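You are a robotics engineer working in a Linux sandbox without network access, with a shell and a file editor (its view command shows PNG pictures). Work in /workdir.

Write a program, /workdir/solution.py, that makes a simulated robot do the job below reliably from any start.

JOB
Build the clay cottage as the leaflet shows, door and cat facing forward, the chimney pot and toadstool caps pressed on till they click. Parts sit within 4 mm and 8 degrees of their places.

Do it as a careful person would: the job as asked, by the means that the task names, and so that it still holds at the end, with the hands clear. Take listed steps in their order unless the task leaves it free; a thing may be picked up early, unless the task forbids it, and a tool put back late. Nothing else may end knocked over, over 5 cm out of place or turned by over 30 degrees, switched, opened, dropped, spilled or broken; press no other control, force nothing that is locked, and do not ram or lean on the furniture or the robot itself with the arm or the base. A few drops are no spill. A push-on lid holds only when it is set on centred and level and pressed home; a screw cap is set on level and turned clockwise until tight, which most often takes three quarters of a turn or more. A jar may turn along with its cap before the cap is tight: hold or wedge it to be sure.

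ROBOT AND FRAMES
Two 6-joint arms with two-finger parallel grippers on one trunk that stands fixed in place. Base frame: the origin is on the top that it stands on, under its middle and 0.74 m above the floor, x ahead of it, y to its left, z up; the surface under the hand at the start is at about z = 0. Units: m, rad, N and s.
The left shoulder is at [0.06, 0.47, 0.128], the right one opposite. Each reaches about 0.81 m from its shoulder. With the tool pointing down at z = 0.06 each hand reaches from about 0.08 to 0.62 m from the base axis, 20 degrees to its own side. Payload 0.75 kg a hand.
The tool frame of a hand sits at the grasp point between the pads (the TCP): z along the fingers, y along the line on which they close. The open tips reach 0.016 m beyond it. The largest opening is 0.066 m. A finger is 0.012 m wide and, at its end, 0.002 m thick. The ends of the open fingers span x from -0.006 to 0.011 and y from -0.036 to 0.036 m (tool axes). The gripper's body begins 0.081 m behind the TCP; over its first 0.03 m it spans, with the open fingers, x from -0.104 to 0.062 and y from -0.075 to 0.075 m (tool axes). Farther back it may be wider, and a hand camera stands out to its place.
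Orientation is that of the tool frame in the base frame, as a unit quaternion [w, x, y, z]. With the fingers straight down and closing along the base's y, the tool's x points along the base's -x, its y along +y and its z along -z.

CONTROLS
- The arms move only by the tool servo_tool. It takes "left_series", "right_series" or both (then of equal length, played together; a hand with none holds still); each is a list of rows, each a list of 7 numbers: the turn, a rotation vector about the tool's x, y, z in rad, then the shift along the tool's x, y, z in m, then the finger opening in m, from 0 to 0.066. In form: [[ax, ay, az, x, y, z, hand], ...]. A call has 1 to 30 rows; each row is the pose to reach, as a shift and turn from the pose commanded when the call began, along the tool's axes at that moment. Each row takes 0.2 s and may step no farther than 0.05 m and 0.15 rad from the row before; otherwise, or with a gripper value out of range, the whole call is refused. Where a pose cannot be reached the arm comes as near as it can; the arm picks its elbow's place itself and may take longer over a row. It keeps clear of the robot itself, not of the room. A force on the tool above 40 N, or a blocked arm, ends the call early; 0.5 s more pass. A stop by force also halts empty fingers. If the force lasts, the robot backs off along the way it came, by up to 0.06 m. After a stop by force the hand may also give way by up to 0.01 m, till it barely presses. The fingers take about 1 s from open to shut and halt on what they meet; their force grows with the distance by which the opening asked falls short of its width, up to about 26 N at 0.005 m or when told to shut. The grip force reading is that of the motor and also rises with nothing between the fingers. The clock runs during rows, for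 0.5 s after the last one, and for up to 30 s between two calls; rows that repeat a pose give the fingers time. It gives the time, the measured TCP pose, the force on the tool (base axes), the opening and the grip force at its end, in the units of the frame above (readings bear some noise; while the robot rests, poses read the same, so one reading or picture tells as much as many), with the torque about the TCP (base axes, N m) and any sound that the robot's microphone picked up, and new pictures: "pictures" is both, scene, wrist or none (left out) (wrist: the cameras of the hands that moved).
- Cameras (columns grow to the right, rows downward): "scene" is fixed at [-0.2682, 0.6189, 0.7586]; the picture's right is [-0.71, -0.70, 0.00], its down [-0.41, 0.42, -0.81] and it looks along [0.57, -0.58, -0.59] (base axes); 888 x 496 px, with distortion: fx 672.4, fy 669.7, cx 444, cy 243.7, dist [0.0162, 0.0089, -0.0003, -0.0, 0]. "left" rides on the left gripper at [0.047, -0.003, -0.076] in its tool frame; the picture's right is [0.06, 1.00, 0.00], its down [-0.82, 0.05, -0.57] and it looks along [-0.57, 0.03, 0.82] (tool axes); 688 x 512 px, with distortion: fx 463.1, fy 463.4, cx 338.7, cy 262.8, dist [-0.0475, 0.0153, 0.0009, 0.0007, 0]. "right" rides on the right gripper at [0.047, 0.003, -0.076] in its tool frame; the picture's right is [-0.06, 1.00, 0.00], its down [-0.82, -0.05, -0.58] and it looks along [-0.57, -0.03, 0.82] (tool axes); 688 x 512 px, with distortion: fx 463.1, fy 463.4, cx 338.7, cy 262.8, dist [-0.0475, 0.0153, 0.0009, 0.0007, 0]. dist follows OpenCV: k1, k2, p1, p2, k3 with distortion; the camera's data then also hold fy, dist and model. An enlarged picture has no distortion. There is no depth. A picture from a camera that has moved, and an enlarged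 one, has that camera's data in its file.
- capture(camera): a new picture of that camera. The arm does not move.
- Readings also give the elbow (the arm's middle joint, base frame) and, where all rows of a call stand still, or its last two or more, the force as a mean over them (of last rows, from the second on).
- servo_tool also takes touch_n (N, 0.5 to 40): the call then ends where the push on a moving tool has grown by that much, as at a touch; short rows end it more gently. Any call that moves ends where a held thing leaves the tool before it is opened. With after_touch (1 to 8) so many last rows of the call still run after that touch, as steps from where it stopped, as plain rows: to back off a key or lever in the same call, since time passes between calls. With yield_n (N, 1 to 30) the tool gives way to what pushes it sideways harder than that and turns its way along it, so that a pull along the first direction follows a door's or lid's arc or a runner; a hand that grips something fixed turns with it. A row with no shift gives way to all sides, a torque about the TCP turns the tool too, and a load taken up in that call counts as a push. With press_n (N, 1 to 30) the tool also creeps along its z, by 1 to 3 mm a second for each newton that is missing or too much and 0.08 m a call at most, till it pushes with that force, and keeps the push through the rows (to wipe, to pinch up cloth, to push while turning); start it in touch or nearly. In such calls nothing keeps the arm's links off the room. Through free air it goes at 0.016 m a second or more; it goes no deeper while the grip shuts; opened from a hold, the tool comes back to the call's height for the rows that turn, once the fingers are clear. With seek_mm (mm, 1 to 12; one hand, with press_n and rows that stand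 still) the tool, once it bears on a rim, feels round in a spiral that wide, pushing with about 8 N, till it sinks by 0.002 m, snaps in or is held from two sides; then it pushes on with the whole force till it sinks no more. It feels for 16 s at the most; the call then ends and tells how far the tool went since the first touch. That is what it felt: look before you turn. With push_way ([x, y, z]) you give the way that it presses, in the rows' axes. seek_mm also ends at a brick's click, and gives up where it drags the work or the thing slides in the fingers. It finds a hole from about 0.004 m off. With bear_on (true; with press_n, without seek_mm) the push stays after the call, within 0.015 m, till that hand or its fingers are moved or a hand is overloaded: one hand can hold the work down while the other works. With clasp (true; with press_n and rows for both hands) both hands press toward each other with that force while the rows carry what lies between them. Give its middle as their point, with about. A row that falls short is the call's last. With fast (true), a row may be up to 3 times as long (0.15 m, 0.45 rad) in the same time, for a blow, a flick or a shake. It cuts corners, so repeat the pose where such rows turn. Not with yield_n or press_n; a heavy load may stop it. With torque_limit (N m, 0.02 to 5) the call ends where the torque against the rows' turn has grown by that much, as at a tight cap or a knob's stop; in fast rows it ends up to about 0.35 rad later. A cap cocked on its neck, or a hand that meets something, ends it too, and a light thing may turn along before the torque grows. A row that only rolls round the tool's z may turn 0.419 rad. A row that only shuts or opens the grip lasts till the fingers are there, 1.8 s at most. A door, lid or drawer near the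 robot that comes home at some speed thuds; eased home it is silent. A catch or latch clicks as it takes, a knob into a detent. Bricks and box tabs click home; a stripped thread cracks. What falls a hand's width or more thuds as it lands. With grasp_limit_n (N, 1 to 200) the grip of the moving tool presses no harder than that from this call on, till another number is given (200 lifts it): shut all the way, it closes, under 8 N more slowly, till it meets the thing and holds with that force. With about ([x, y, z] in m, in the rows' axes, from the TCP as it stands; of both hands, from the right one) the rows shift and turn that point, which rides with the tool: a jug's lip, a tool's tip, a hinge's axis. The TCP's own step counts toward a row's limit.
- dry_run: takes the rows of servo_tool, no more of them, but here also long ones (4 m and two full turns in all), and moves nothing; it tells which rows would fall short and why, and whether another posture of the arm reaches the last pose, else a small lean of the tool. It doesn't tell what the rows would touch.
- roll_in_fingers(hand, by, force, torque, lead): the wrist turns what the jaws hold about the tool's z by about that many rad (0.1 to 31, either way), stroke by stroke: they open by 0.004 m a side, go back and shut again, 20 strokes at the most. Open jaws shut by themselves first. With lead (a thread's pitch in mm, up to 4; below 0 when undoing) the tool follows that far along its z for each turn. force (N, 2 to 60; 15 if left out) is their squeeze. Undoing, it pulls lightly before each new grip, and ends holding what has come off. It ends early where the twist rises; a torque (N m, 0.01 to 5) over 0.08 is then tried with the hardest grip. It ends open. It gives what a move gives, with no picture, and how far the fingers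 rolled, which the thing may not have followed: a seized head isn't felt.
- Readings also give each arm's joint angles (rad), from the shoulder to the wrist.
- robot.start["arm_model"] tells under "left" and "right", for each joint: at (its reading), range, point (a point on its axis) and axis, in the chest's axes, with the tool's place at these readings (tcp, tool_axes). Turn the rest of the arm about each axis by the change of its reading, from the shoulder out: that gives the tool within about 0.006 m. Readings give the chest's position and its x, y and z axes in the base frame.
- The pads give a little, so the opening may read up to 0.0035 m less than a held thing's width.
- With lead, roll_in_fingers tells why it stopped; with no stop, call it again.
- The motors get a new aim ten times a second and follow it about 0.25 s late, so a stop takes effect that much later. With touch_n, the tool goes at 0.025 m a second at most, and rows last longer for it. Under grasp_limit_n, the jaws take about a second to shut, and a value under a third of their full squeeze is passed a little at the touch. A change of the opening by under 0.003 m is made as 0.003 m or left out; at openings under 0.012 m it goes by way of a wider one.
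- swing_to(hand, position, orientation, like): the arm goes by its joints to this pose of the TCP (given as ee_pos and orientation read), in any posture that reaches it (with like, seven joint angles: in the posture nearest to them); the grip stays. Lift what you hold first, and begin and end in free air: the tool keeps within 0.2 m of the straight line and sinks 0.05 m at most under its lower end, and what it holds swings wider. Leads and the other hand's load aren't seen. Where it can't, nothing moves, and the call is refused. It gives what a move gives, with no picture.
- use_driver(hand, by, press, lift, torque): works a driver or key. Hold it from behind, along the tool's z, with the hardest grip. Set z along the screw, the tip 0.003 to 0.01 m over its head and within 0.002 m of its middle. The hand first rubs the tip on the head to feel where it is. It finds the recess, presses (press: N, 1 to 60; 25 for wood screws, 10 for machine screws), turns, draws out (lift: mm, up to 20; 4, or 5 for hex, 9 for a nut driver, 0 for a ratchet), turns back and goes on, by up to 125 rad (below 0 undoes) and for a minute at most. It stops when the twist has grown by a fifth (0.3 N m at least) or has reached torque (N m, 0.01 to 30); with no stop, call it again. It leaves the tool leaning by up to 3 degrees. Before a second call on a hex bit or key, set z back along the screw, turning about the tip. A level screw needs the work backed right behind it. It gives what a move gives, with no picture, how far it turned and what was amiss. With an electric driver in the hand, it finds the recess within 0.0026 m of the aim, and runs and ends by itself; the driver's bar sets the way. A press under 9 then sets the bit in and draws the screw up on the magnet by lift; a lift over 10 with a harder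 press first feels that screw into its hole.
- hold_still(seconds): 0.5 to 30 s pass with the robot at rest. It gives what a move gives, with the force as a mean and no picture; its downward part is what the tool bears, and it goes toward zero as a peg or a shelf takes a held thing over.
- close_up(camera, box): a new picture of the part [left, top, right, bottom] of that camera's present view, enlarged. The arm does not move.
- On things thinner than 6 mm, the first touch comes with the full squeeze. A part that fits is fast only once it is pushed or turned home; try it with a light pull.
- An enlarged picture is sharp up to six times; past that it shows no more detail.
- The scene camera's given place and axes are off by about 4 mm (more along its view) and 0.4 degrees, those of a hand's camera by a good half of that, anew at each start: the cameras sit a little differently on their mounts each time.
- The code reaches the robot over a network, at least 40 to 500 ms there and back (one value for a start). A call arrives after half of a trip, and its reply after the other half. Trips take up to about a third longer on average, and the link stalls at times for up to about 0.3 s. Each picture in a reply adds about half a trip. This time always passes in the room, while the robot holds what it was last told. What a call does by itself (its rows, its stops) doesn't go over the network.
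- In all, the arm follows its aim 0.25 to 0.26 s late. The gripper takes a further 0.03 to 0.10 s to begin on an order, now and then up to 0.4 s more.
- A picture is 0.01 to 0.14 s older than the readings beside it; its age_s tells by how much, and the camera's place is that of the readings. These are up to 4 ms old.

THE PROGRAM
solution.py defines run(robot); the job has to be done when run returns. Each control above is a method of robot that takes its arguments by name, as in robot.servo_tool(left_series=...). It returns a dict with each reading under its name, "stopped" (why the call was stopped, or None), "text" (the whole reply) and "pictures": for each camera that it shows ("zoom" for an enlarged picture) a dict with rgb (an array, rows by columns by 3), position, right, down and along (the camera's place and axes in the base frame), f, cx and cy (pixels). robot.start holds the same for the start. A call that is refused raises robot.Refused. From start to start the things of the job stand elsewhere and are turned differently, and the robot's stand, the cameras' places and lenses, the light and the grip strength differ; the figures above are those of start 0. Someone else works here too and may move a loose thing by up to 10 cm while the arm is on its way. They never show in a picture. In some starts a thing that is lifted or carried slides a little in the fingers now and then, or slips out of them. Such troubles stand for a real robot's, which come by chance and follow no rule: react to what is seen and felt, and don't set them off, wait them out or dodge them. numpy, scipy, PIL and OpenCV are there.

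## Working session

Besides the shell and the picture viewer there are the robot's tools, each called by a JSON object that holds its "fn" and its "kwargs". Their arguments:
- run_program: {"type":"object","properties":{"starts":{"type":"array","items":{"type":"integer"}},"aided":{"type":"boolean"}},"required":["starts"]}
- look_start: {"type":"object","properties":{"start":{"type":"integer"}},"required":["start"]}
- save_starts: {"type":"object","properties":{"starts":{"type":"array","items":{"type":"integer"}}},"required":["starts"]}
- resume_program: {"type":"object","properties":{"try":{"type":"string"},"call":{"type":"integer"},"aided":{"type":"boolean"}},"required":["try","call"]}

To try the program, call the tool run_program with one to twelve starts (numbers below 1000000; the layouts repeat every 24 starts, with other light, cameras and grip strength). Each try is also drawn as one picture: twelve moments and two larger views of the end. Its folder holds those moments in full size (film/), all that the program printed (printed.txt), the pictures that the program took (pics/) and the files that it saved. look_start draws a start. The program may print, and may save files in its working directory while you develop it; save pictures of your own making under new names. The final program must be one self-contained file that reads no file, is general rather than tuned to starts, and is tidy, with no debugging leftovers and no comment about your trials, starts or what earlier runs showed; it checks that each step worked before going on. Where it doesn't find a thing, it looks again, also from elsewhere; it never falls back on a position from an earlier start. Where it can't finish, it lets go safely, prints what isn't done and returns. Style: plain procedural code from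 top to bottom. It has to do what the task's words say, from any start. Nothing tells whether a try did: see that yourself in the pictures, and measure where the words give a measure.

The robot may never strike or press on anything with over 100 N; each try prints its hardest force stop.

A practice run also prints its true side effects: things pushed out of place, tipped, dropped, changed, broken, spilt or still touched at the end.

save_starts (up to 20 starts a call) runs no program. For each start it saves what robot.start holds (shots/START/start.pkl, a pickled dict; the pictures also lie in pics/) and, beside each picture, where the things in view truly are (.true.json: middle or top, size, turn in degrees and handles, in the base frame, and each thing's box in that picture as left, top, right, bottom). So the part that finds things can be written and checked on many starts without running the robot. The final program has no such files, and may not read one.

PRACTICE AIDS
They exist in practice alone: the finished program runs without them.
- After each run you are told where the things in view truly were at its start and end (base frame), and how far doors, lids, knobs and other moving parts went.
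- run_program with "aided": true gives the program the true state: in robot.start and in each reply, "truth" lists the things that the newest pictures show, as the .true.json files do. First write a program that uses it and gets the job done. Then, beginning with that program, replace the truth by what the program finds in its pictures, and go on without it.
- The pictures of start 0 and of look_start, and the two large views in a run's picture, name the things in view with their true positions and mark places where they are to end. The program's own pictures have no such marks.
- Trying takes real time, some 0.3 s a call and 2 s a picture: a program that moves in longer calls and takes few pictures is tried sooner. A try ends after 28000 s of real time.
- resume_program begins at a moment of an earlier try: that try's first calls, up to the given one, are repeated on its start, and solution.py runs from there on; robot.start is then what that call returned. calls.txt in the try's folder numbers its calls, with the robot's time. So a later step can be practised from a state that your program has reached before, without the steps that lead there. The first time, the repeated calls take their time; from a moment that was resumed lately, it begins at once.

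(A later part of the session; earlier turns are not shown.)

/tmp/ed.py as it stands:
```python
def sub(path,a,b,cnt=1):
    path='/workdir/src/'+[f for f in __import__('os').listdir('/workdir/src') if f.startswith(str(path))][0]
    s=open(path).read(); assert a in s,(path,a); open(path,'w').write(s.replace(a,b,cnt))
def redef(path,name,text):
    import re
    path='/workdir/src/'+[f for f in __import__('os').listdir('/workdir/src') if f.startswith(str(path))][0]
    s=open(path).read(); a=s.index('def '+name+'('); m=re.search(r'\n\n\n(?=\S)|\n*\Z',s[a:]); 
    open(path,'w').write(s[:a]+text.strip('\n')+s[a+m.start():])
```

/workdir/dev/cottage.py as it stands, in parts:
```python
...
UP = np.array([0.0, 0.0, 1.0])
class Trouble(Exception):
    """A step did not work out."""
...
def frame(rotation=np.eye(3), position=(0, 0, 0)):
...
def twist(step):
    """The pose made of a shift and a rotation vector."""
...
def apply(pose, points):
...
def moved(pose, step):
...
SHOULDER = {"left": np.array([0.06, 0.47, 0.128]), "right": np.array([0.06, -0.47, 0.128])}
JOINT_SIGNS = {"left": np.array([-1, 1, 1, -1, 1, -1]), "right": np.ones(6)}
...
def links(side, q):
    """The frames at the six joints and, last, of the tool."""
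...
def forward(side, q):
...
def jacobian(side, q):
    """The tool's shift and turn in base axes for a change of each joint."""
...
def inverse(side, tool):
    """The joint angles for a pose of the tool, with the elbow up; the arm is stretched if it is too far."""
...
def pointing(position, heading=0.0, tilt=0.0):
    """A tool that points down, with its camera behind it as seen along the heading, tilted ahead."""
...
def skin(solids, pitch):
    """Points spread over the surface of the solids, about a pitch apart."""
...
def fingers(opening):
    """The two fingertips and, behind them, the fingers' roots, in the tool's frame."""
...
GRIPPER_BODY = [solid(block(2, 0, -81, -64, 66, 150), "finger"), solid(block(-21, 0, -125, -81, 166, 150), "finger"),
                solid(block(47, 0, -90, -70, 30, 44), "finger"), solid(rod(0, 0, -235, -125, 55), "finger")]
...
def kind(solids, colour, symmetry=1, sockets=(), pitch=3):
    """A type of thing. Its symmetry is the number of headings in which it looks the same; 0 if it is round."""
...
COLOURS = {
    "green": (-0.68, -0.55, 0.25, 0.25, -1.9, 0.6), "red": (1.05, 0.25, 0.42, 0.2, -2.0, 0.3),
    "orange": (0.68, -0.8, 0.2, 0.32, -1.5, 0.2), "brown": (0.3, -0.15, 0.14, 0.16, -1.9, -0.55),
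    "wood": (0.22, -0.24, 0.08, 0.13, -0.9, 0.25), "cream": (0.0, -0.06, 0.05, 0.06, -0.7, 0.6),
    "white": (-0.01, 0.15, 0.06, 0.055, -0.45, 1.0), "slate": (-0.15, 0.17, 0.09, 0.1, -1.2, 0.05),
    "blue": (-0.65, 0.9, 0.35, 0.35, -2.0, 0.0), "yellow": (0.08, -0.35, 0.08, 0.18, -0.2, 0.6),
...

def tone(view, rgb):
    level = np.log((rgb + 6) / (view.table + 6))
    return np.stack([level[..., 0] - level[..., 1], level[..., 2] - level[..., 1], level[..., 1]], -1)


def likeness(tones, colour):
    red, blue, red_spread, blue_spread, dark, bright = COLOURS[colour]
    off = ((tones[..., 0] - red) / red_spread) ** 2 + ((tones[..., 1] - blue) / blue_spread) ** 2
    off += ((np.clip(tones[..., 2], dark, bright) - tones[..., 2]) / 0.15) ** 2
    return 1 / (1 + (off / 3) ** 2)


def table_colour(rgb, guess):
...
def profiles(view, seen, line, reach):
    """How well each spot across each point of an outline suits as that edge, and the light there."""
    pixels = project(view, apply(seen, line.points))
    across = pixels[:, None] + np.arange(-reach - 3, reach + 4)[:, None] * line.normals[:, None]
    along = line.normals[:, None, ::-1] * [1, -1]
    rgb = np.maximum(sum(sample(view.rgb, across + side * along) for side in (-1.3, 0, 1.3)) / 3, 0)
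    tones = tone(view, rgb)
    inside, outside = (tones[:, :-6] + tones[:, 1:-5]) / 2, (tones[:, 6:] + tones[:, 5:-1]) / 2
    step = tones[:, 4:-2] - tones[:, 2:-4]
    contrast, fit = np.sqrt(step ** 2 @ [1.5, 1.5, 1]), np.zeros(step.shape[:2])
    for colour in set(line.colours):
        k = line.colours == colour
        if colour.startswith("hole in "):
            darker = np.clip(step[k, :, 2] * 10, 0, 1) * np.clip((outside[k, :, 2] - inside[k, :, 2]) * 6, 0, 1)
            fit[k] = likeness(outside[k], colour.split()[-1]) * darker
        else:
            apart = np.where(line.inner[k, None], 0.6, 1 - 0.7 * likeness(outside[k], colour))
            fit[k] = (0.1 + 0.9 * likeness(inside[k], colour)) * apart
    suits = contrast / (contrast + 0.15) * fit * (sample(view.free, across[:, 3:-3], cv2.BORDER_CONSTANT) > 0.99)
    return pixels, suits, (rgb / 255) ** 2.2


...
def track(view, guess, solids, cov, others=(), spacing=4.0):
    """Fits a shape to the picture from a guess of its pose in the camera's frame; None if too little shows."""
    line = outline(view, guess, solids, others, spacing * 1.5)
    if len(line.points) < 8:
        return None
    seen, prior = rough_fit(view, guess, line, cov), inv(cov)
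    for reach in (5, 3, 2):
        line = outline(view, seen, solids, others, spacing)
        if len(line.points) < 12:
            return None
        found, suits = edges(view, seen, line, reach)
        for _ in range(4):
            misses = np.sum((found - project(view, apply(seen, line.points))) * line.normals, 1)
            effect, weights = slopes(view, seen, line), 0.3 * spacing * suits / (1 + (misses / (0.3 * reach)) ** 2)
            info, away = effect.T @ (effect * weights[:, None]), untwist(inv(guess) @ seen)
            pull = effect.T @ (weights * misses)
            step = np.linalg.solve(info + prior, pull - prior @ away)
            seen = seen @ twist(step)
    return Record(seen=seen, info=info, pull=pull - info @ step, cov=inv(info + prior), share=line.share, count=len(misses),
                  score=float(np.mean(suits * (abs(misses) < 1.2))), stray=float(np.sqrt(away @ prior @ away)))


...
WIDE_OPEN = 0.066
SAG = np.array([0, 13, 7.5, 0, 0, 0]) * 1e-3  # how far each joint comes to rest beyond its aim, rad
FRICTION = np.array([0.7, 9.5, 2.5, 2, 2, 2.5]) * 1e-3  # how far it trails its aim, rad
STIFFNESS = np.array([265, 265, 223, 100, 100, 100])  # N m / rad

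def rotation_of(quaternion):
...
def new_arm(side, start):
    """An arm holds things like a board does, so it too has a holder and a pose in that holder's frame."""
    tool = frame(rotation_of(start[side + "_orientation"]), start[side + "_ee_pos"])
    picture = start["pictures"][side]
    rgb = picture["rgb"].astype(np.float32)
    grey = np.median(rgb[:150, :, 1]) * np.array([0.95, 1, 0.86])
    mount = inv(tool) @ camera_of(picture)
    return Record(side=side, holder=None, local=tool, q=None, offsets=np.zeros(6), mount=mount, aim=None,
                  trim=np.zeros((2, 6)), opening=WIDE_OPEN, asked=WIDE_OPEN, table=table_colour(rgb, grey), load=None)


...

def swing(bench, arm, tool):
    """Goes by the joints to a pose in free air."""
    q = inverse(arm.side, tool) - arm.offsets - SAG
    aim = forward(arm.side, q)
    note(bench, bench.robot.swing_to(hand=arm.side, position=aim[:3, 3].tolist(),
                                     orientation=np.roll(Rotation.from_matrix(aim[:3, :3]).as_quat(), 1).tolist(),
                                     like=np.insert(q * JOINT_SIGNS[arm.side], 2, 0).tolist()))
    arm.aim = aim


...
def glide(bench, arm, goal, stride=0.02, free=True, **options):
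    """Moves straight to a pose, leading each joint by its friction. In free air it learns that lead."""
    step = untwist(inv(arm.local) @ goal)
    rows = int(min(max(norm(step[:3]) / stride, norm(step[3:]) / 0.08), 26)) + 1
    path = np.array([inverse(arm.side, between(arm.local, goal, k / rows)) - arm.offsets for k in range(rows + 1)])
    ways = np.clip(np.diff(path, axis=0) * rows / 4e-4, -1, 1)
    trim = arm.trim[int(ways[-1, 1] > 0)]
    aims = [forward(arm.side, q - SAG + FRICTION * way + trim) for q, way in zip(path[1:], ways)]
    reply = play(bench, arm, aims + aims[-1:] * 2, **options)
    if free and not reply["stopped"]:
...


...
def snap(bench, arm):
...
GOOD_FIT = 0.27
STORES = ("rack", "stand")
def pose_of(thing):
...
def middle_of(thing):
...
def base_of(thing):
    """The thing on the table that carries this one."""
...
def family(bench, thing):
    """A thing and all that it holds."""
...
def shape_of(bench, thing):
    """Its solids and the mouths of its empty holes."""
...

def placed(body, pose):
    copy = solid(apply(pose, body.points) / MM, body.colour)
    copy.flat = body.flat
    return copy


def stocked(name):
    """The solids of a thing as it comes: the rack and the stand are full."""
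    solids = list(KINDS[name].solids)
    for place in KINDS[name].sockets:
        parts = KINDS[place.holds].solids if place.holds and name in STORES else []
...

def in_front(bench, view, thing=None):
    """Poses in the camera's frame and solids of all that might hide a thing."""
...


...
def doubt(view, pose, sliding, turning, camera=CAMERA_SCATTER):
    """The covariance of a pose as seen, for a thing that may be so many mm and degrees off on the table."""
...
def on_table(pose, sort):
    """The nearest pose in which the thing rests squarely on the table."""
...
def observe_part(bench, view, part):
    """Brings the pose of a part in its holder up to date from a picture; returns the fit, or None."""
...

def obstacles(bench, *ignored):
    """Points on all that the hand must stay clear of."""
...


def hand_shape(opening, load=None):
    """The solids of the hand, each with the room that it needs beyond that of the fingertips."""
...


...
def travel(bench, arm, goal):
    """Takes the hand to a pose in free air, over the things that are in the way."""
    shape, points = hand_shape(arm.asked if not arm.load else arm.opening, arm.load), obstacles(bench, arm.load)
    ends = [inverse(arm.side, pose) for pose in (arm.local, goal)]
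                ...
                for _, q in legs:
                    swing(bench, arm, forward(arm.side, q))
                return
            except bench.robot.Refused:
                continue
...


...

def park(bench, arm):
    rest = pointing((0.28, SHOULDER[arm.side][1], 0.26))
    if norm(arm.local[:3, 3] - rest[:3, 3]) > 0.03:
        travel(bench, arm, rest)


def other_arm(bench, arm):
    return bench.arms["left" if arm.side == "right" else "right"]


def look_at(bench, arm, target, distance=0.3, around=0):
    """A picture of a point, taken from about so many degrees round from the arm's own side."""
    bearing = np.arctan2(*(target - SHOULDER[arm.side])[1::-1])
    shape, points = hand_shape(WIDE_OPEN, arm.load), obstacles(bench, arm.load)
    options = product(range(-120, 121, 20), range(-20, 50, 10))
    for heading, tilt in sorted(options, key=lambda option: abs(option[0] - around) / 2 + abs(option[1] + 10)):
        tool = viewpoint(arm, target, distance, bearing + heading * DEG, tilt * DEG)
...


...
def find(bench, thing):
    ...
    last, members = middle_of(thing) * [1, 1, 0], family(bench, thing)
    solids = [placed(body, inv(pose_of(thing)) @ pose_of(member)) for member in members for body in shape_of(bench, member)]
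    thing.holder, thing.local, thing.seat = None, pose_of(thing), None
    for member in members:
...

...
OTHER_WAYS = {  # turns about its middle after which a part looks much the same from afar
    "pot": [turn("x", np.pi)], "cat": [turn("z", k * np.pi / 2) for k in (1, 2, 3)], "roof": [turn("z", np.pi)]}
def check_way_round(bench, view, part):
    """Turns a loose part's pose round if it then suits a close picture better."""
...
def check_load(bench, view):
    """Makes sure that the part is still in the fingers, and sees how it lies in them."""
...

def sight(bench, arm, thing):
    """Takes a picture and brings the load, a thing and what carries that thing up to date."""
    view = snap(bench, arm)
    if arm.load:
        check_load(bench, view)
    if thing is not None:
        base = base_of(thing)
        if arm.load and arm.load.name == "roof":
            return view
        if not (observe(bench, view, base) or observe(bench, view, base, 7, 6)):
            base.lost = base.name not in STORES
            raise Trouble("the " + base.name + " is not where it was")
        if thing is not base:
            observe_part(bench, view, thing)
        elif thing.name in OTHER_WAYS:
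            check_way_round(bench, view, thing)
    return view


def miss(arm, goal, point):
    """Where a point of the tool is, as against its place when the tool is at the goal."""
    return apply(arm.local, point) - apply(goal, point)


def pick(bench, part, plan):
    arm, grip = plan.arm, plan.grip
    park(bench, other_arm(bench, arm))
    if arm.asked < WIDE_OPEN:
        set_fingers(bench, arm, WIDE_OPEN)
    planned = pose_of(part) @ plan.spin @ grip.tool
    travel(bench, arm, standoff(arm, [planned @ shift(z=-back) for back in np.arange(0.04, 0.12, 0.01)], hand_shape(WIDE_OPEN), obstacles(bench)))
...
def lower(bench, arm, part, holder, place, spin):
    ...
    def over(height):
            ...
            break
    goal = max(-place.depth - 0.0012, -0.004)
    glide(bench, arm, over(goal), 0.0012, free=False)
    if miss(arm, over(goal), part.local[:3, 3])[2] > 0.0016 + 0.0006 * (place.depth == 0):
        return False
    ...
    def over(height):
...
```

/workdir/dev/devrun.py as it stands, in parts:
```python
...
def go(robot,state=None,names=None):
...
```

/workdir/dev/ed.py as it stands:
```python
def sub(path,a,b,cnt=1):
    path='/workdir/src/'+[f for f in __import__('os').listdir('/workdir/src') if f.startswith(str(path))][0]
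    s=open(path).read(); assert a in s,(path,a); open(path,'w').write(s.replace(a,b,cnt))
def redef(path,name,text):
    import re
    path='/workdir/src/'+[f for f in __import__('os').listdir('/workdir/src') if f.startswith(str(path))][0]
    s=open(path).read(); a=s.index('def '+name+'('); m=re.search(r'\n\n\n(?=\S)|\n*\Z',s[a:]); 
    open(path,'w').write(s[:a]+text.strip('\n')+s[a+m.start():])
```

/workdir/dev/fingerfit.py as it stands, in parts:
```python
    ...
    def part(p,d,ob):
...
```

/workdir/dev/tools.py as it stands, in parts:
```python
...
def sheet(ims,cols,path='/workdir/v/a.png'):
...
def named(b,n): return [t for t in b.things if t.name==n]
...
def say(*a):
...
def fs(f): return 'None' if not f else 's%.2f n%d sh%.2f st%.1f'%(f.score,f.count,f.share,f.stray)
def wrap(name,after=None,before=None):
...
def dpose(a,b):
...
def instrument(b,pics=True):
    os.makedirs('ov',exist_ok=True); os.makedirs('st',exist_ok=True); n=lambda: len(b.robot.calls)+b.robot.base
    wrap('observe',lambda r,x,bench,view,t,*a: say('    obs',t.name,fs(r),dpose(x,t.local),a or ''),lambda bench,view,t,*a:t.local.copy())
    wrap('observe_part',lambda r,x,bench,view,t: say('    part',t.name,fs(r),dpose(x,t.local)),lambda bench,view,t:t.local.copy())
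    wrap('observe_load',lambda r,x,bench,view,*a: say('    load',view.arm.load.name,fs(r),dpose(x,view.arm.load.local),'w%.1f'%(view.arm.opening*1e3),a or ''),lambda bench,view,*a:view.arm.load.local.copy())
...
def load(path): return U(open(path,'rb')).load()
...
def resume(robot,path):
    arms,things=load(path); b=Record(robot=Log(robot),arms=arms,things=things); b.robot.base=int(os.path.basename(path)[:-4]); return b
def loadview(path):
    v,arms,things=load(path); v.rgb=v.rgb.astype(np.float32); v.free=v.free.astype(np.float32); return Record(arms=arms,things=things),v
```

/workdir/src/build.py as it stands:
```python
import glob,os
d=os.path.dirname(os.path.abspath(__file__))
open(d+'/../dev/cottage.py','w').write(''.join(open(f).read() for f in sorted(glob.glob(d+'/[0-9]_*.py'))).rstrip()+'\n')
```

```bash
cd /workdir/runs && sed -n '/BRING roof/,$p' 015_start3/log.txt | head -90 | cut -c1-140
```

```text
BRING roof #304
 plan roof right cost 4.3 grip 30.0 to lawn [-25.   15.   66.5] cpu 0.2
  pick roof #304 t=472
   snap #307 right
    obs roof s0.66 n295 sh0.33 st1.4 [ 0.6 -0.2  0.1] [ 0.  -0.4 -0.1] 
    way roof [ 0.1 -0.   0.1] [ 0.  -0.1 -0. ]
      glide #309 free by [  1.5   6.5 -11.7] miss [-0.1 -2.2 -4. ] F [-4.6, -6.7, -0.5] 
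      glide #310 free by [ 1.5 10.  -9.9] miss [-1.  -2.3 -2.9] F [-4.9, -7.4, 0.2] 
      glide #311 free by [ 2.   8.1 -7.6] miss [ 0.  -0.6 -1.2] F [-4.6, -7.5, 0.1] 
      glide #313 TOUCH by [0. 0. 8.] miss [ 0.1 -1.8 -3.8] F [-2.1, -2.6, -4.7] 
      glide #314 free by [ 0.  0. 25.] miss [ -0.7  -4.3 -10.5] F [1.1, 1.8, -5.9] 
   snap #315 right
    load roof s0.50 n437 sh0.27 st0.6 [-0.6  0.1 -0.3] [0.3 0.6 0.1] w11.5 
  put roof #315 t=489
   snap #318 right
    load roof s0.47 n439 sh0.27 st0.1 [-0.  0. -0.] [0.  0.1 0.1] w11.5 
      glide #319 free by [-2.1 -0.1 -7. ] miss [ 1.6  0.5 -2.4] F [7.7, 7.6, -1.2] 
      glide #320 free by [ -1.6  -0.5 -11.3] miss [ 2.6  0.9 -0.9] F [1.0, 1.2, 0.1] 
   snap #321 right
    load roof s0.47 n439 sh0.27 st0.1 [ 0. -0.  0.] [-0.  -0.1 -0.1] w11.5 
      glide #322 free by [-2.6 -0.9 -2.9] miss [ 1.9  0.5 -0.4] F [6.1, 6.1, -2.2] 
      glide #323 free by [-1.9 -0.5 -3.6] miss [ 1.2  0.7 -1.3] F [2.4, 1.9, 0.8] 
      glide #324 free by [-1.2 -0.7  5.3] miss [ 0.6 -0.2 -2.6] F [3.0, 4.9, -4.1] 
      glide #325 free by [-0.6  0.2 -1.4] miss [0.5 0.3 0.2] F [-3.7, -4.3, -3.4] 
      glide #326 TOUCH by [-0.5 -0.3 -6.2] miss [-0.3 -0.1  0. ] F [5.6, 5.3, -0.9] 
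      glide #327 TOUCH by [ 0.3  0.1 -2.5] miss [0.7 1.1 0.9] F [0.0, 0.0, 1.1] 
   lower True
      glide #329 TOUCH by [ 7.2 -0.9 13.1] miss [-1.1  0.7  0.4] F [-5.0, -5.0, -1.6] 
      glide #330 free by [16.8 -2.2 30.6] miss [-2.  -0.1 -0.1] F [-6.4, -5.7, -1.5] 
   snap #332 right
    obs lawn s0.46 n35 sh0.02 st0.2 [ 0.3 -0.1 -0.4] [-0.   0.1  0. ] 
    part roof s0.68 n353 sh0.30 st1.7 [ 0.5  1.5 -0.7] [ 0.2 -0.5  0.1]
BRING pot #332
 plan pot left cost 10.0 grip 90.0 to None [138.7  -10.91   9.4 ] cpu 13.3
  pick pot #332 t=513
   snap #335 left
    obs pot s0.47 n108 sh0.90 st2.1 [-1.6  0.1  0.8] [-0.1 -0.   0. ] 
    way pot [-0.7  0.   0.2] [-0.  0.  0.]
      glide #337 free by [  0.4  -2.1 -11.6] miss [ 0.  -0.1  1. ] F [0.0, -0.9, 2.4] 
      glide #338 free by [ -0.    0.1 -17. ] miss [ 0.6 -0.3  0.3] F [0.2, -1.3, 2.2] 
      glide #339 free by [ -0.6   0.3 -12.3] miss [0.2 0.7 0.6] F [-0.4, -0.3, 1.5] 
      glide #341 TOUCH by [0. 0. 8.] miss [ 0.7  1.  -1. ] F [0.7, -1.9, -2.6] 
      glide #342 free by [ 0.  0. 25.] miss [-0.5  1.3 -1.6] F [0.0, -0.5, -4.0] 
   snap #343 left
    load pot s0.53 n137 sh0.65 st0.9 [-0.8  0.2  0.4] [ 0.2  0.5 -0.1] w16.1 
  put pot #343 t=544
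   snap #347 left
    load pot s0.52 n138 sh0.65 st0.3 [0.  0.1 0.1] [ 0.2  0.6 -0. ] w16.1 
      glide #348 free by [-2.1  1.9 -7. ] miss [ 0.1 -0.9  0.6] F [-0.2, -1.5, 3.3] 
      glide #349 free by [ -0.1   0.9 -28.5] miss [ 0.2 -0.2 -0.8] F [-0.2, -0.8, 1.7] 
   snap #350 left
    load pot s0.42 n137 sh0.66 st0.3 [-0.2  0.  -0.1] [-0.1 -0.1 -0.1] w16.1 
      glide #351 free by [-0.1  0.1 -2.7] miss [ 0.1 -0.5 -0.6] F [-0.2, -0.9, 2.9] 
      glide #352 free by [-0.1  0.5 -3.4] miss [0.5 0.1 0. ] F [0.2, -2.2, 1.4] 
      glide #353 TOUCH by [-0.5 -0.1 -3.2] miss [ 0.3 -0.   2.7] F [-0.1, 0.4, 10.0] 
   lower False
      glide #354 TOUCH by [ 0.  0. 12.] miss [ 0.6  1.5 -2.1] F [-0.1, 0.2, -3.4] 
   snap #355 left
    load pot s0.43 n138 sh0.65 st0.2 [-0.  -0.   0.1] [-0.   0.3 -0.1] w16.1 
      glide #356 free by [-1.  -1.3 -5.7] miss [ 0.5 -0.6  1.1] F [1.4, -1.2, 1.5] 
      glide #357 free by [-0.5  0.6 -5.1] miss [-0.2 -0.5  0.4] F [-0.2, -0.6, 2.0] 
      glide #358 TOUCH by [ 0.2  0.5 -3.6] miss [-0.2 -0.6  2.4] F [0.7, -3.0, 11.2] 
   lower False
      glide #359 TOUCH by [ 0.  0. 12.] miss [ 0.5  1.9 -3. ] F [0.9, -0.8, -4.3] 
   snap #360 left
    load pot s0.45 n137 sh0.65 st0.2 [-0.1  0.   0. ] [ 0.2  0.4 -0.1] w16.1 
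      glide #361 free by [-0.3 -1.1 -4.5] miss [-0.2 -0.4  0.1] F [0.0, -1.3, 1.7] 
      glide #362 free by [ 0.2  0.4 -4.1] miss [ 0.5  0.3 -0.4] F [0.1, -0.3, 4.5] 
      glide #363 TOUCH by [-0.5 -0.3 -2.8] miss [0.5 0.2 2.8] F [-0.6, 5.1, 5.6] 
   lower False
      glide #364 TOUCH by [ 0.  0. 12.] miss [ 0.1  2.1 -1.8] F [0.3, -1.0, -3.9] 
   snap #365 left
    load pot s0.45 n137 sh0.65 st0.1 [-0.1  0.   0. ] [ 0.1  0.1 -0.1] w16.1 
      glide #366 free by [-0.6 -2.1 -6. ] miss [ 0.3  1.3 -1.3] F [0.1, -1.3, 2.0] 
      glide #367 free by [-0.3 -1.3 -2.7] miss [ 0.1  2.1 -0.6] F [-1.0, 5.6, 0.9] 
      glide #368 free by [-0.1 -2.1  4.6] miss [-0.4  1.7 -2.7] F [-0.1, -2.2, -4.4] 
      glide #369 free by [ 0.4 -1.7 -1.3] miss [ 0.3 -1.2  1.8] F [1.6, -6.7, -1.1] 
      glide #370 free by [-0.3  1.2  2.2] miss [ 0.2 -0.8 -1.9] F [0.4, -6.6, -2.5] 
      glide #371 free by [-0.2  0.8 -2.1] miss [-0.1 -0.4 -0.5] F [-0.8, 1.9, 6.1] 
      glide #372 TOUCH by [ 0.1  0.4 -2.7] miss [-0.1 -1.7  2.6] F [0.7, -1.8, 10.1] 
   lower False
      glide #373 TOUCH by [ 0.  0. 12.] miss [-0.1  2.2 -3. ] F [-0.6, -1.4, -4.0] 
   snap #374 left
    load pot s0.44 n137 sh0.65 st0.1 [-0.  0.  0.] [ 0.1  0.2 -0.1] w16.1 
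      glide #375 free by [ 0.2 -0.3 -4.7] miss [-0.3 -0.6 -0.7] F [-0.4, 1.6, 2.1] 
      glide #376 free by [ 0.3  0.6 -3.3] miss [-0.3 -0.9  1.9] F [0.7, -7.2, 0.2] 
      glide #377 free by [0.3 0.9 2.1] miss [ 0.5  0.4 -1. ] F [1.3, -8.6, -2.1] 
      glide #378 free by [-0.5 -0.4 -3. ] miss [ 0.3  0.7 -0.2] F [-1.3, 3.9, 0.4] 
      glide #379 free by [-0.3 -0.7  4.2] miss [-0.9  1.8 -2.7] F [-0.1, -1.0, -3.8] 
      glide #380 free by [ 0.9 -1.8 -1.3] miss [-0.4 -1.2 -0.1] F [-0.9, -2.2, 1.9] 
```

```bash
cd /workdir/runs && sed -n '/BRING pot/,$p' 015_start3/log.txt | grep -v glide | tail -42 | head -24 | cut -c1-140; cd 015_start3; python3 - <<'E'
import sys; sys.path.insert(0,'/workdir/dev')
from tools import *
n=sorted(int(os.path.basename(f)[:-4]) for f in glob.glob('ov/*.jpg')); print(n[-25:])
m=sorted(int(os.path.basename(f)[:-4]) for f in glob.glob('../015_start0/ov/*.jpg'))
sheet([cv2.resize(cv2.imread(f),None,fx=.75,fy=.75,interpolation=cv2.INTER_AREA) for f in ['../015_start0/ov/250.jpg','ov/321.jpg','ov/332.jpg','ov/335.jpg','ov/350.jpg','ov/%d.jpg'%n[-1]]],3)
E
```

```text
  find lawn #414 t=653
   snap #417 right
  put pot #417 t=659
   snap #419 left
    load pot s0.41 n138 sh0.65 st0.2 [ 0.1  0.  -0. ] [ 0.   0.1 -0.1] w15.6 
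    obs lawn None [0. 0. 0.] [ 0. -0.  0.] 
    obs lawn None [0. 0. 0.] [ 0. -0.  0.] (7, 6)
  find lawn #419 t=665
   snap #422 right
  put pot #422 t=670
   snap #424 left
    load pot s0.40 n137 sh0.65 st0.1 [-0.1  0.  -0.1] [-0.   0.  -0.1] w15.6 
    obs lawn None [ 0. -0.  0.] [-0.  0. -0.] 
    obs lawn None [ 0. -0.  0.] [-0.  0. -0.] (7, 6)
  find lawn #424 t=676
   snap #427 right
  put pot #427 t=680
   snap #429 left
    load pot s0.40 n137 sh0.65 st0.2 [-0.1  0.  -0.1] [ 0.   0.2 -0.1] w15.6 
    obs lawn None [ 0.  0. -0.] [ 0. -0. -0.] 
    obs lawn None [ 0.  0. -0.] [ 0. -0. -0.] (7, 6)
  find lawn #429 t=686
   snap #432 right
  put pot #432 t=691
[332, 335, 343, 347, 350, 355, 360, 365, 374, 385, 390, 395, 414, 417, 419, 422, 424, 427, 429, 432, 434, 437, 439, 442, 444]
```

View /workdir/v/a.png

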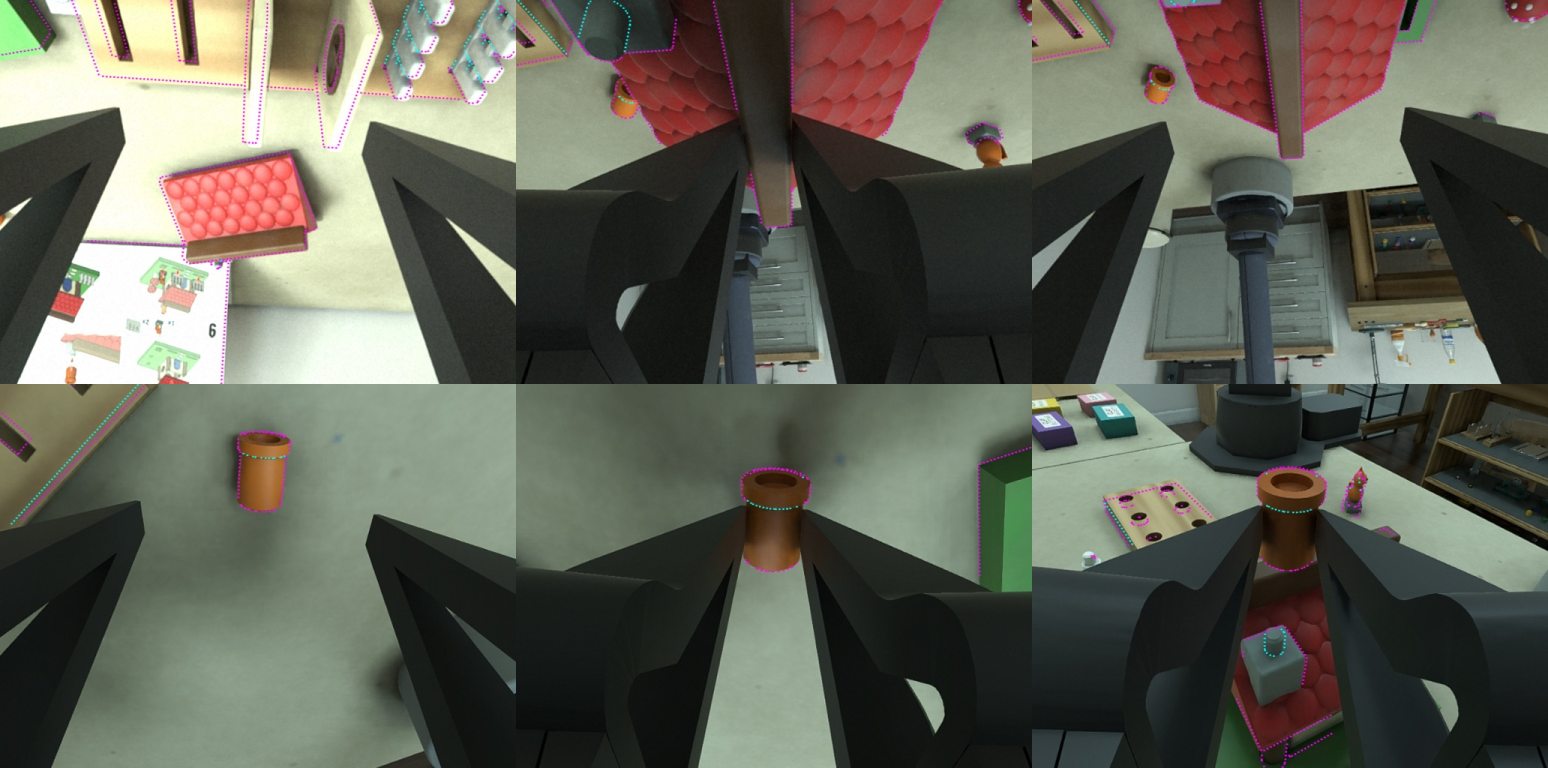

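```bash
cd /workdir && cat > dev/lag.py <<'E'
import sys; sys.path.insert(0,'/workdir/dev')
from tools import *
def rows_of(path):
    c=pickle.load(open(path,'rb')); aim={}; out=[]; last={}
    for n,k,r in c:
        side=k.get('hand') or ('left' if 'left_series' in k else 'right')
        if n=='swing_to': aim[side]=frame(rotation_of(k['orientation']),k['position']); path_=None
        elif n=='servo_tool':
            if side not in aim: continue
            S=k[side+'_series']; a0=aim[side]; path_=[inverse(side,a0@twist(np.roll(x[:6],3))) for x in S]; aim[side]=a0@twist(np.roll(S[-1][:6],3))
        else: continue
        q=np.delete(r[side+'_joint angles'],2)*JOINT_SIGNS[side]; lever=jacobian(side,q)[:3]
        q=q+lever.T@np.linalg.solve(lever@lever.T+.03*np.eye(3),np.array(r[side+'_ee_pos'])-forward(side,q)[:3,3])
        if path_ is not None and len(path_)>=4 and side in last and not r['stopped']:
            out.append(Record(side=side,q=q,aim=path_[-1],step=path_[-3]-path_[-4],moved=q-last[side],w=r[side+'_grip_width'],F=r[side+'_wrist_force'],n=len(path_)-2))
        last[side]=q
    return out
if __name__=='__main__':
  for p in sys.argv[1:]:
    for side in ('left','right'):
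        R=[x for x in rows_of(p) if x.side==side and abs(x.F[2])<7 and not .0105<x.w<.012]
        if len(R)<20: continue
        print(p,side,len(R))
        for j in range(6):
            A=[];y=[]
            for x in R:
                if abs(x.moved[j])<.003: continue
                L=links(side,x.q); rad=lambda T:norm(T[:2,3]-SHOULDER[side][:2])
                lev={1:rad(L[4]),2:rad(L[4])-(L[2][:2,3]-SHOULDER[side][:2])@[np.cos(x.q[0]),np.sin(x.q[0])]}.get(j,0)
                tip=(rad(L[6])-rad(L[4])) if j in(1,2,4) else 0
                s=np.sign(x.moved[j]); A.append([1,lev-(.4 if j==1 else .28),tip,-s,-s*(lev-(.4 if j==1 else .28)),-np.clip(x.step[j],-.02,.02)*100]); y.append((x.q[j]-x.aim[j])*1e3)
            A=np.array(A); y=np.array(y)
            if j not in(1,2): A[:,1]=A[:,4]=0
            s=np.linalg.solve(A.T@A+1e-3*np.eye(6),A.T@y); print('  j',j,len(y),'const,lever,tip,fric,fric*lever,speed',s.round(1),'res %.1f'%(y-A@s).std())
E
python3 dev/lag.py runs/015_start0/calls.pkl runs/015_start3/calls.pkl
```

```text
runs/015_start0/calls.pkl right 103
  j 0 18 const,lever,tip,fric,fric*lever,speed [ 0.3  0.   0.  -2.7  0.  20.1] res 2.1
  j 1 87 const,lever,tip,fric,fric*lever,speed [15.8 49.5 40.2 11.1 27.5 -0.1] res 3.2
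  j 2 93 const,lever,tip,fric,fric*lever,speed [  7.3  22.2 -16.9   5.  -51.8   1.1] res 3.0
  j 3 20 const,lever,tip,fric,fric*lever,speed [-0.2  0.   0.  -0.8  0.   6.3] res 1.8
  j 4 102 const,lever,tip,fric,fric*lever,speed [  0.6   0.  -39.3   2.5   0.    0.1] res 3.4
  j 5 46 const,lever,tip,fric,fric*lever,speed [-1.2  0.   0.  -3.1  0.  17. ] res 2.8
runs/015_start3/calls.pkl left 102
  j 0 22 const,lever,tip,fric,fric*lever,speed [ 0.6  0.   0.   3.6  0.  -0.6] res 1.7
  j 1 69 const,lever,tip,fric,fric*lever,speed [16.  56.6  4.6 12.5 17.3 -0.5] res 2.4
  j 2 73 const,lever,tip,fric,fric*lever,speed [  9.2 132.7 -38.4   3.4 -10.2   3.1] res 4.2
  j 3 52 const,lever,tip,fric,fric*lever,speed [-0.7  0.   0.   0.8  0.   3.5] res 3.8
  j 4 96 const,lever,tip,fric,fric*lever,speed [ 0.9  0.  -4.4  1.1  0.   1.9] res 4.0
  j 5 55 const,lever,tip,fric,fric*lever,speed [-0.1  0.   0.   0.8  0.   2. ] res 3.4
runs/015_start3/calls.pkl right 77
  j 0 14 const,lever,tip,fric,fric*lever,speed [-0.7  0.   0.   1.2  0.   1.6] res 1.7
  j 1 61 const,lever,tip,fric,fric*lever,speed [16.1 47.5 19.5 11.7 25.7  0.5] res 2.5
  j 2 71 const,lever,tip,fric,fric*lever,speed [  6.2  -8.7 -10.1   3.  -17.    2.4] res 3.4
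  j 3 21 const,lever,tip,fric,fric*lever,speed [ 1.   0.   0.  -0.5  0.   4.4] res 2.1
  j 4 76 const,lever,tip,fric,fric*lever,speed [ 1.1  0.  25.2  1.5  0.   1.3] res 3.0
  j 5 37 const,lever,tip,fric,fric*lever,speed [-2.2  0.   0.  -2.5  0.   5.8] res 2.3
```

```bash
cd /workdir && python3 - <<'E'
import sys; sys.path.insert(0,'/workdir/dev')
from lag import *
for x in rows_of('runs/015_start3/calls.pkl'):
    if .0105<x.w<.012:
        L=links(x.side,x.q); lev=norm((L[4][:2,3]+L[6][:2,3])/2-SHOULDER[x.side][:2]); s=np.sign(x.moved)
        res=(x.q-x.aim)*1e3-(np.array([0,50*lev-4,7.3,0,0,0])-s*np.array([.7,24*lev+2,4,1,1.5,1]))
        print(s[1:3],res[1:3],(-jacobian(x.side,x.q)[2]/STIFFNESS*1e3)[1:3],mm(x.moved[1:3]))
E
```

```text
[ 1. -1.] [ 30.75 -11.85] [2.35 1.69] [  0.42 -19.97]
[-1. -1.] [ 5.37 -4.64] [2.34 1.69] [ -6.89 -45.43]
[-1.  1.] [ 7.14 -3.8 ] [1.62 1.09] [-12.72  49.19]
[1. 1.] [ 5.57 -3.29] [1.62 1.08] [ 7.12 28.75]
[1. 1.] [5.7  3.94] [1.62 1.08] [ 0.1 15.3]
[-1. -1.] [0.56 4.02] [1.62 1.08] [-5.51 -0.04]
[-1.  1.] [-2.48 -1.96] [1.62 1.07] [-0.42 21.65]
[1. 1.] [ 3.37 -3.58] [1.62 1.07] [1.55 1.72]
```

```bash
cd /workdir && python3 - <<'E'
import sys; sys.path.insert(0,'/workdir/dev')
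from ed import *
redef(3,'tone','''
def tone(view, rgb):
    """Redness, blueness and brightness against the table's, and how near the colour is to being overexposed."""
    level = np.log((rgb + 6) / (view.table + 6))
    glare = np.clip((rgb.max(-1) - 232) / 18, 0, 1)
    return np.stack([level[..., 0] - level[..., 1], level[..., 2] - level[..., 1], level[..., 1], glare], -1)
''')
redef(3,'likeness','''
def likeness(tones, colour):
    red, blue, red_spread, blue_spread, dark, bright = COLOURS[colour]
    off = ((tones[..., 0] - red) / red_spread) ** 2 + ((tones[..., 1] - blue) / blue_spread) ** 2
    off = off / (1 + 3 * tones[..., 3]) + ((np.clip(tones[..., 2], dark, bright) - tones[..., 2]) / 0.15) ** 2
    return 1 / (1 + (off / 3) ** 2)
''')
sub(3,'step ** 2 @ [1.5, 1.5, 1]','step ** 2 @ [1.5, 1.5, 1, 0]')
sub(4,'''SAG = np.array([0, 13, 7.5, 0, 0, 0]) * 1e-3  # how far each joint comes to rest beyond its aim, rad
FRICTION = np.array([0.7, 9.5, 2.5, 2, 2, 2.5]) * 1e-3  # how far it trails its aim, rad
''','')
sub(4,'def swing(','''def lag(arm, q, way):
    """How far the joints come to rest beyond their aims: they sag with the reach, and trail by their friction."""
    reach = norm(apply(forward(arm.side, q), -0.1 * UP)[:2] - SHOULDER[arm.side][:2])
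    return (np.array([0, 50 * reach - 4, 7.3, 0, 0, 0]) - way * np.array([0.7, 24 * reach + 2, 3.7, 1, 1.5, 1])) * 1e-3


def swing(''')
sub(4,'''    q = inverse(arm.side, tool) - arm.offsets - SAG
''','''    q = inverse(arm.side, tool) - arm.offsets
    q -= lag(arm, q, np.clip((q - arm.q) / 0.03, -1, 1))
''')
sub(4,'q - SAG + FRICTION * way + trim','q - lag(arm, q, way) + trim')
redef(5,'placed','''
def placed(body, pose):
    return Record(**{**vars(body), "points": apply(pose, body.points), "centre": apply(pose, body.centre),
                     "planes": body.planes @ inv(pose), "sides": body.sides @ inv(pose)})


def assembly(bench, thing):
    """The shape of a thing with all that it holds."""
    return shape_of(bench, thing) + [placed(body, part.local) for part in bench.things if part.holder is thing for body in assembly(bench, part)]
''')
redef(5,'in_front','''
def in_front(bench, view, *ignored):
    """Poses in the camera's frame and solids of all that might hide a thing."""
    hands = [(inv(view.pose) @ arm.local, fingers(arm.opening) + GRIPPER_BODY) for arm in bench.arms.values()
             if arm is not view.arm and not arm.parked]
    return hands + [(inv(view.pose) @ pose_of(thing), thing.kind.solids) for thing in bench.things
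                    if not thing.lost and not any(thing is other for other in ignored)]
''')
sub(4,'load=None)','load=None, parked=True)')
redef(5,'observe','''
def locate(bench, view, thing, sliding=2.0, turning=1.5):
    """Fits a thing that stands on the table to a picture, if need be with all that it holds; None if too little shows."""
    pose, members = on_table(thing.local, thing.kind), family(bench, thing)
    guess, cov = inv(view.pose) @ pose, doubt(view, pose, sliding, turning)
    fit = track(view, guess, shape_of(bench, thing), cov, in_front(bench, view, thing))
    if len(members) > 1 and not (fit and fit.count > 120 and fit.score > 0.45):
        fit = track(view, guess, assembly(bench, thing), cov, in_front(bench, view, *members))
    return fit if fit and fit.count > 30 else None


def good(fit):
    return fit is not None and fit.score > GOOD_FIT
''')
sub(6,'def obstacles(bench, *ignored):','HAND_SKIN = skin(fingers(WIDE_OPEN) + GRIPPER_BODY, 0.015)\n\n\ndef obstacles(bench, *ignored):')
sub(6,'0.012)\n\n\nHAND_SKIN','0.012)\nHAND_SKIN')
sub(6,'def hand_shape(','''def other_arm(bench, arm):
    return bench.arms["left" if arm.side == "right" else "right"]


def around_arm(bench, arm):
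    """The obstacles for a hand on its way, among them the other hand."""
    return np.vstack([obstacles(bench, arm.load), apply(other_arm(bench, arm).local, HAND_SKIN)])


def hand_shape(''')
sub(6,'arm.load), obstacles(bench, arm.load)','arm.load), around_arm(bench, arm)')
sub(6,'''                    swing(bench, arm, forward(arm.side, q))
                return''','''                    swing(bench, arm, forward(arm.side, q))
                arm.parked = False
                return''')
redef(7,'park','''
def park(bench, arm):
    if not arm.parked:
        travel(bench, arm, pointing((0.28, SHOULDER[arm.side][1], 0.26)))
        arm.parked = True
''')
sub(7,'''def other_arm(bench, arm):
    return bench.arms["left" if arm.side == "right" else "right"]


''','')
sub(7,'hand_shape(WIDE_OPEN, arm.load), obstacles(bench, arm.load)','hand_shape(WIDE_OPEN, arm.load), around_arm(bench, arm)')
sub(7,'''    solids = [placed(body, inv(pose_of(thing)) @ pose_of(member)) for member in members for body in shape_of(bench, member)]
''','''    solids = assembly(bench, thing)
''')
redef(7,'sight','''
def sight(bench, arm, thing):
    """Takes a picture and brings the load, a thing and what carries that thing up to date.

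    If the load hides them, the other hand's camera checks that they are still in their place.
    """
    view = snap(bench, arm)
    if arm.load:
        check_load(bench, view)
    if thing is None:
        return
    base = base_of(thing)
    fit = locate(bench, view, base)
    if fit is None and arm.load:
        side_view = look_at(bench, other_arm(bench, arm), middle_of(base), 0.33)
        fit = locate(bench, side_view, base, 3, 2)
        if good(fit) and norm(apply(side_view.pose @ fit.seen, base.kind.centre) - middle_of(base)) < 0.006:
            return
        fit = None
    elif not good(fit):
        fit = locate(bench, view, base, 7, 6)
    if not good(fit):
        base.lost = base.name not in STORES
        raise Trouble("the " + base.name + " is not where it was")
    base.local = view.pose @ fit.seen
    if thing is not base:
        observe_part(bench, view, thing)
    elif thing.name in OTHER_WAYS:
        check_way_round(bench, view, thing)
''')
sub(7,'> 0.0016 + 0.0006 * (place.depth == 0):','> (0.0016 if place.depth else 0.005):')
sub(7,'''    for _ in range(4):
        glide(bench, arm, over(0.006), 0.004)
        glide(bench, arm, over(0.002), 0.0015)
        if norm(miss(arm, over(0), part.local[:3, 3])[:2]) < 0.0007:
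            break
''','''    for _ in range(4 if place.depth else 0):
        glide(bench, arm, over(0.006), 0.004)
        glide(bench, arm, over(0.002), 0.0015)
        if norm(miss(arm, over(0), part.local[:3, 3])[:2]) < 0.0007:
            break
''')
sub(7,'goal = max(-place.depth - 0.0012, -0.004)','goal = max(-place.depth - 0.0005, -0.004)')
s=open('/workdir/dev/tools.py').read()
import re
a=s.index("    wrap('observe',"); b=s.index("    wrap('observe_part'")
s=s[:a]+"    wrap('locate',lambda r,x,bench,view,t,*a: say('    obs',t.name,fs(r),r and dpose(t.local,view.pose@r.seen),a or ''))\n"+s[b:]
s=s.replace("    arms,things=load(path); b=","    arms,things=load(path)\n    for a in arms.values(): a.parked=getattr(a,'parked',False)\n    b=")
s=s.replace("v.free=v.free.astype(np.float32); return","v.free=v.free.astype(np.float32)\n    for a in arms.values(): a.parked=getattr(a,'parked',False)\n    return")
open('/workdir/dev/tools.py','w').write(s)
E
python3 src/build.py; python3 - <<'E'
import sys; sys.path.insert(0,'/workdir/dev')
from tools import *
for f,n in (('015_start0/ov/250','rack'),('015_start3/ov/444','lawn'),('015_start3/ov/332','lawn'),('015_start3/ov/321','lawn')):
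    b,v=loadview('runs/%s.pkl'%f); t=named(b,n)[0]; t.lost=False; t0=time.time(); fit=locate(b,v,t); print(f,fs(fit),fit and dpose(t.local,v.pose@fit.seen),time.time()-t0,v.table)
    print('  own',fs(track(v,inv(v.pose)@t.local,shape_of(b,t),doubt(v,t.local,2,1.5),in_front(b,v,t))))
E
for s in 0 3; do grep -E ' (obs|part|load) ' runs/015_start$s/log.txt | awk '$3!="None"{k=$1" "$2; v=substr($3,2); a[k]=a[k]" "v} END{for(k in a) print k, a[k]}' | sort | cut -c1-200; done
```

```text
015_start0/ov/250 s0.35 n700 sh0.35 st1.4 [ 1.6  1.8 -0.1] [-0.2  0.2  0.5] 0.11031079292297363 [228.72 236.4  198.04]
  own s0.33 n220 sh0.27 st1.3
015_start3/ov/444 s0.45 n123 sh0.06 st1.1 [ 0.1 -0.1  0.7] [-0.   0.2 -0.3] 0.05857372283935547 [154.6  173.52 151.54]
  own None
015_start3/ov/332 s0.65 n314 sh0.08 st0.1 [-0.  0. -0.] [0. 0. 0.] 0.08130574226379395 [146.1  155.28 132.74]
  own s0.45 n38 sh0.03 st0.1
015_start3/ov/321 None None 0.014593362808227539 [150.8  160.32 137.08]
  own None
load door  0.57 0.63 0.71
load light  0.52 0.48 0.43
load log  0.45 0.56 0.52 0.50 0.61 0.54 0.47 0.54 0.51 0.55 0.44 0.49
load wall  0.44 0.60 0.59
obs lawn  0.72 0.71 0.75 0.75 0.76 0.77 0.72 0.72 0.73 0.74 0.74 0.74 0.73 0.73 0.72 0.72 0.71 0.72 0.66 0.66 0.69
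obs light  0.56
obs rack  0.42 0.41
obs stand  0.41 0.41 0.52 0.43
part door  0.51 0.63
part light  0.64
part log  0.37 0.58 0.40 0.60 0.51 0.58 0.54 0.59
part wall  0.46 0.67
load door  0.60 0.72 0.70
load light  0.38 0.47 0.51
load log  0.38 0.57 0.52 0.45 0.51 0.49 0.43 0.55 0.51 0.54 0.51 0.47
load pot  0.53 0.52 0.42 0.43 0.45 0.45 0.44 0.47 0.46 0.46 0.41 0.41 0.40 0.40 0.40 0.41 0.42
load roof  0.50 0.47 0.47
load wall  0.39 0.56 0.55 0.54 0.44 0.50 0.50 0.40 0.49 0.54
obs lawn  0.66 0.61 0.65 0.72 0.71 0.72 0.73 0.71 0.69 0.70 0.69 0.70 0.68 0.68 0.67 0.70 0.72 0.71 0.70 0.70 0.61 0.71 0.58 0.59 0.61 0.57 0.66 0.65 0.46
obs light  0.56
obs pot  0.47
obs rack  0.39 0.37 0.37 0.40
obs roof  0.66
obs stand  0.44 0.42 0.50 0.43
part door  0.50 0.61
part light  0.64
part log  0.34 0.56 0.34 0.58 0.45 0.56 0.48 0.59
part roof  0.68
part wall  0.72 0.62 0.46 0.76 0.33 0.60
```

```bash
cd /workdir && sed -n 332,333p runs/015_start3/calls.txt; head -2 runs/015_start3/calls.txt; ls runs/015_start3/st; cat > solution.py <<'E'
import sys; sys.path.insert(0,'/workdir/dev')
import devrun
def run(robot): devrun.go(robot,'/workdir/runs/015_start3/st/332.pkl')
E
```

```text
332 513.2 s servo_tool
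333 529.2 s swing_to
1 1.8 s swing_to
2 2.7 s servo_tool
126.pkl
153.pkl
180.pkl
212.pkl
251.pkl
277.pkl
30.pkl
304.pkl
332.pkl
63.pkl
93.pkl
```

{"fn": "resume_program", "kwargs": {"try": "015_start3", "call": 332}}

```text
start 3: the program ran to its end; ended at 1008 s after 303 calls; force stops 0; side effects: cot pot is still touched; picture: runs/016_start3/film.png
truly, at the start (base frame, m): cottage lawn middle [0.295, -0.11, 0.008], turned -7.0 degrees; battery tea light middle [0.423, 0.264, 0.018], turned 67.0 degrees; blue door wall middle [0.265, 0.054, 0.039], turned 0.0 degrees; window wall middle [0.265, 0.089, 0.039], turned 0.0 degrees; window wall middle [0.265, 0.123, 0.039], turned 0.0 degrees; window wall middle [0.265, 0.157, 0.039], turned 0.0 degrees; corner log middle [0.246, -0.296, 0.039], turned -90.0 degrees; corner log middle [0.246, -0.34, 0.039], turned -90.0 degrees; corner log middle [0.294, -0.296, 0.039], turned -90.0 degrees; corner log middle [0.294, -0.34, 0.039], turned -90.0 degrees; cottage roof middle [0.38, 0.072, 0.028], turned -100.0 degrees; toadstool stem middle [0.447, -0.392, 0.023], turned 143.0 degrees; toadstool stem middle [0.355, -0.256, 0.023], turned -140.0 degrees; picket fence middle [0.265, 0.191, 0.024], turned 0.0 degrees; cat figure middle [0.061, -0.252, 0.026], turned -126.0 degrees; chimney pot middle [0.18, 0.03, 0.009], turned 137.0 degrees
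truly, at the end (base frame, m): cottage lawn middle [0.295, -0.11, 0.008], turned -7.0 degrees; window wall middle [0.277, -0.055, 0.039], turned -8.0 degrees; window wall middle [0.236, -0.088, 0.039], turned -97.0 degrees; corner log middle [0.241, -0.051, 0.039], turned -37.0 degrees; corner log middle [0.231, -0.123, 0.039], turned -128.0 degrees; corner log middle [0.313, -0.061, 0.039], turned -91.0 degrees; cottage roof middle [0.274, -0.094, 0.094], turned -20.0 degrees; toadstool stem middle [0.447, -0.392, 0.023], turned 143.0 degrees; toadstool stem middle [0.355, -0.256, 0.023], turned -140.0 degrees; picket fence middle [0.265, 0.225, 0.024], turned 0.0 degrees; picket fence middle [0.265, 0.191, 0.024], turned 0.0 degrees; cat figure middle [0.061, -0.252, 0.026], turned -126.0 degrees; chimney pot middle [0.319, -0.077, 0.164], turned 86.0 degrees; toadstool cap middle [0.429, -0.234, 0.009], turned 28.0 degrees; toadstool cap middle [0.199, -0.244, 0.009], turned -15.0 degrees; clay cottage leaflet middle [0.601, -0.065, 0.133], turned -97.0 degrees
Trying again: the pot does not go into its place
Trying again: the pot does not go into its place
Trying again: the pot does not go into its place
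Trying again: the pot has shifted in the fingers
Trying again: the pot has shifted in the fingers
Trying again: the pot has shifted in the fingers
Trying again: the pot has shifted in the fingers
GAVE UP the pot could not be fitted
calls 300 clock 1008.2
```

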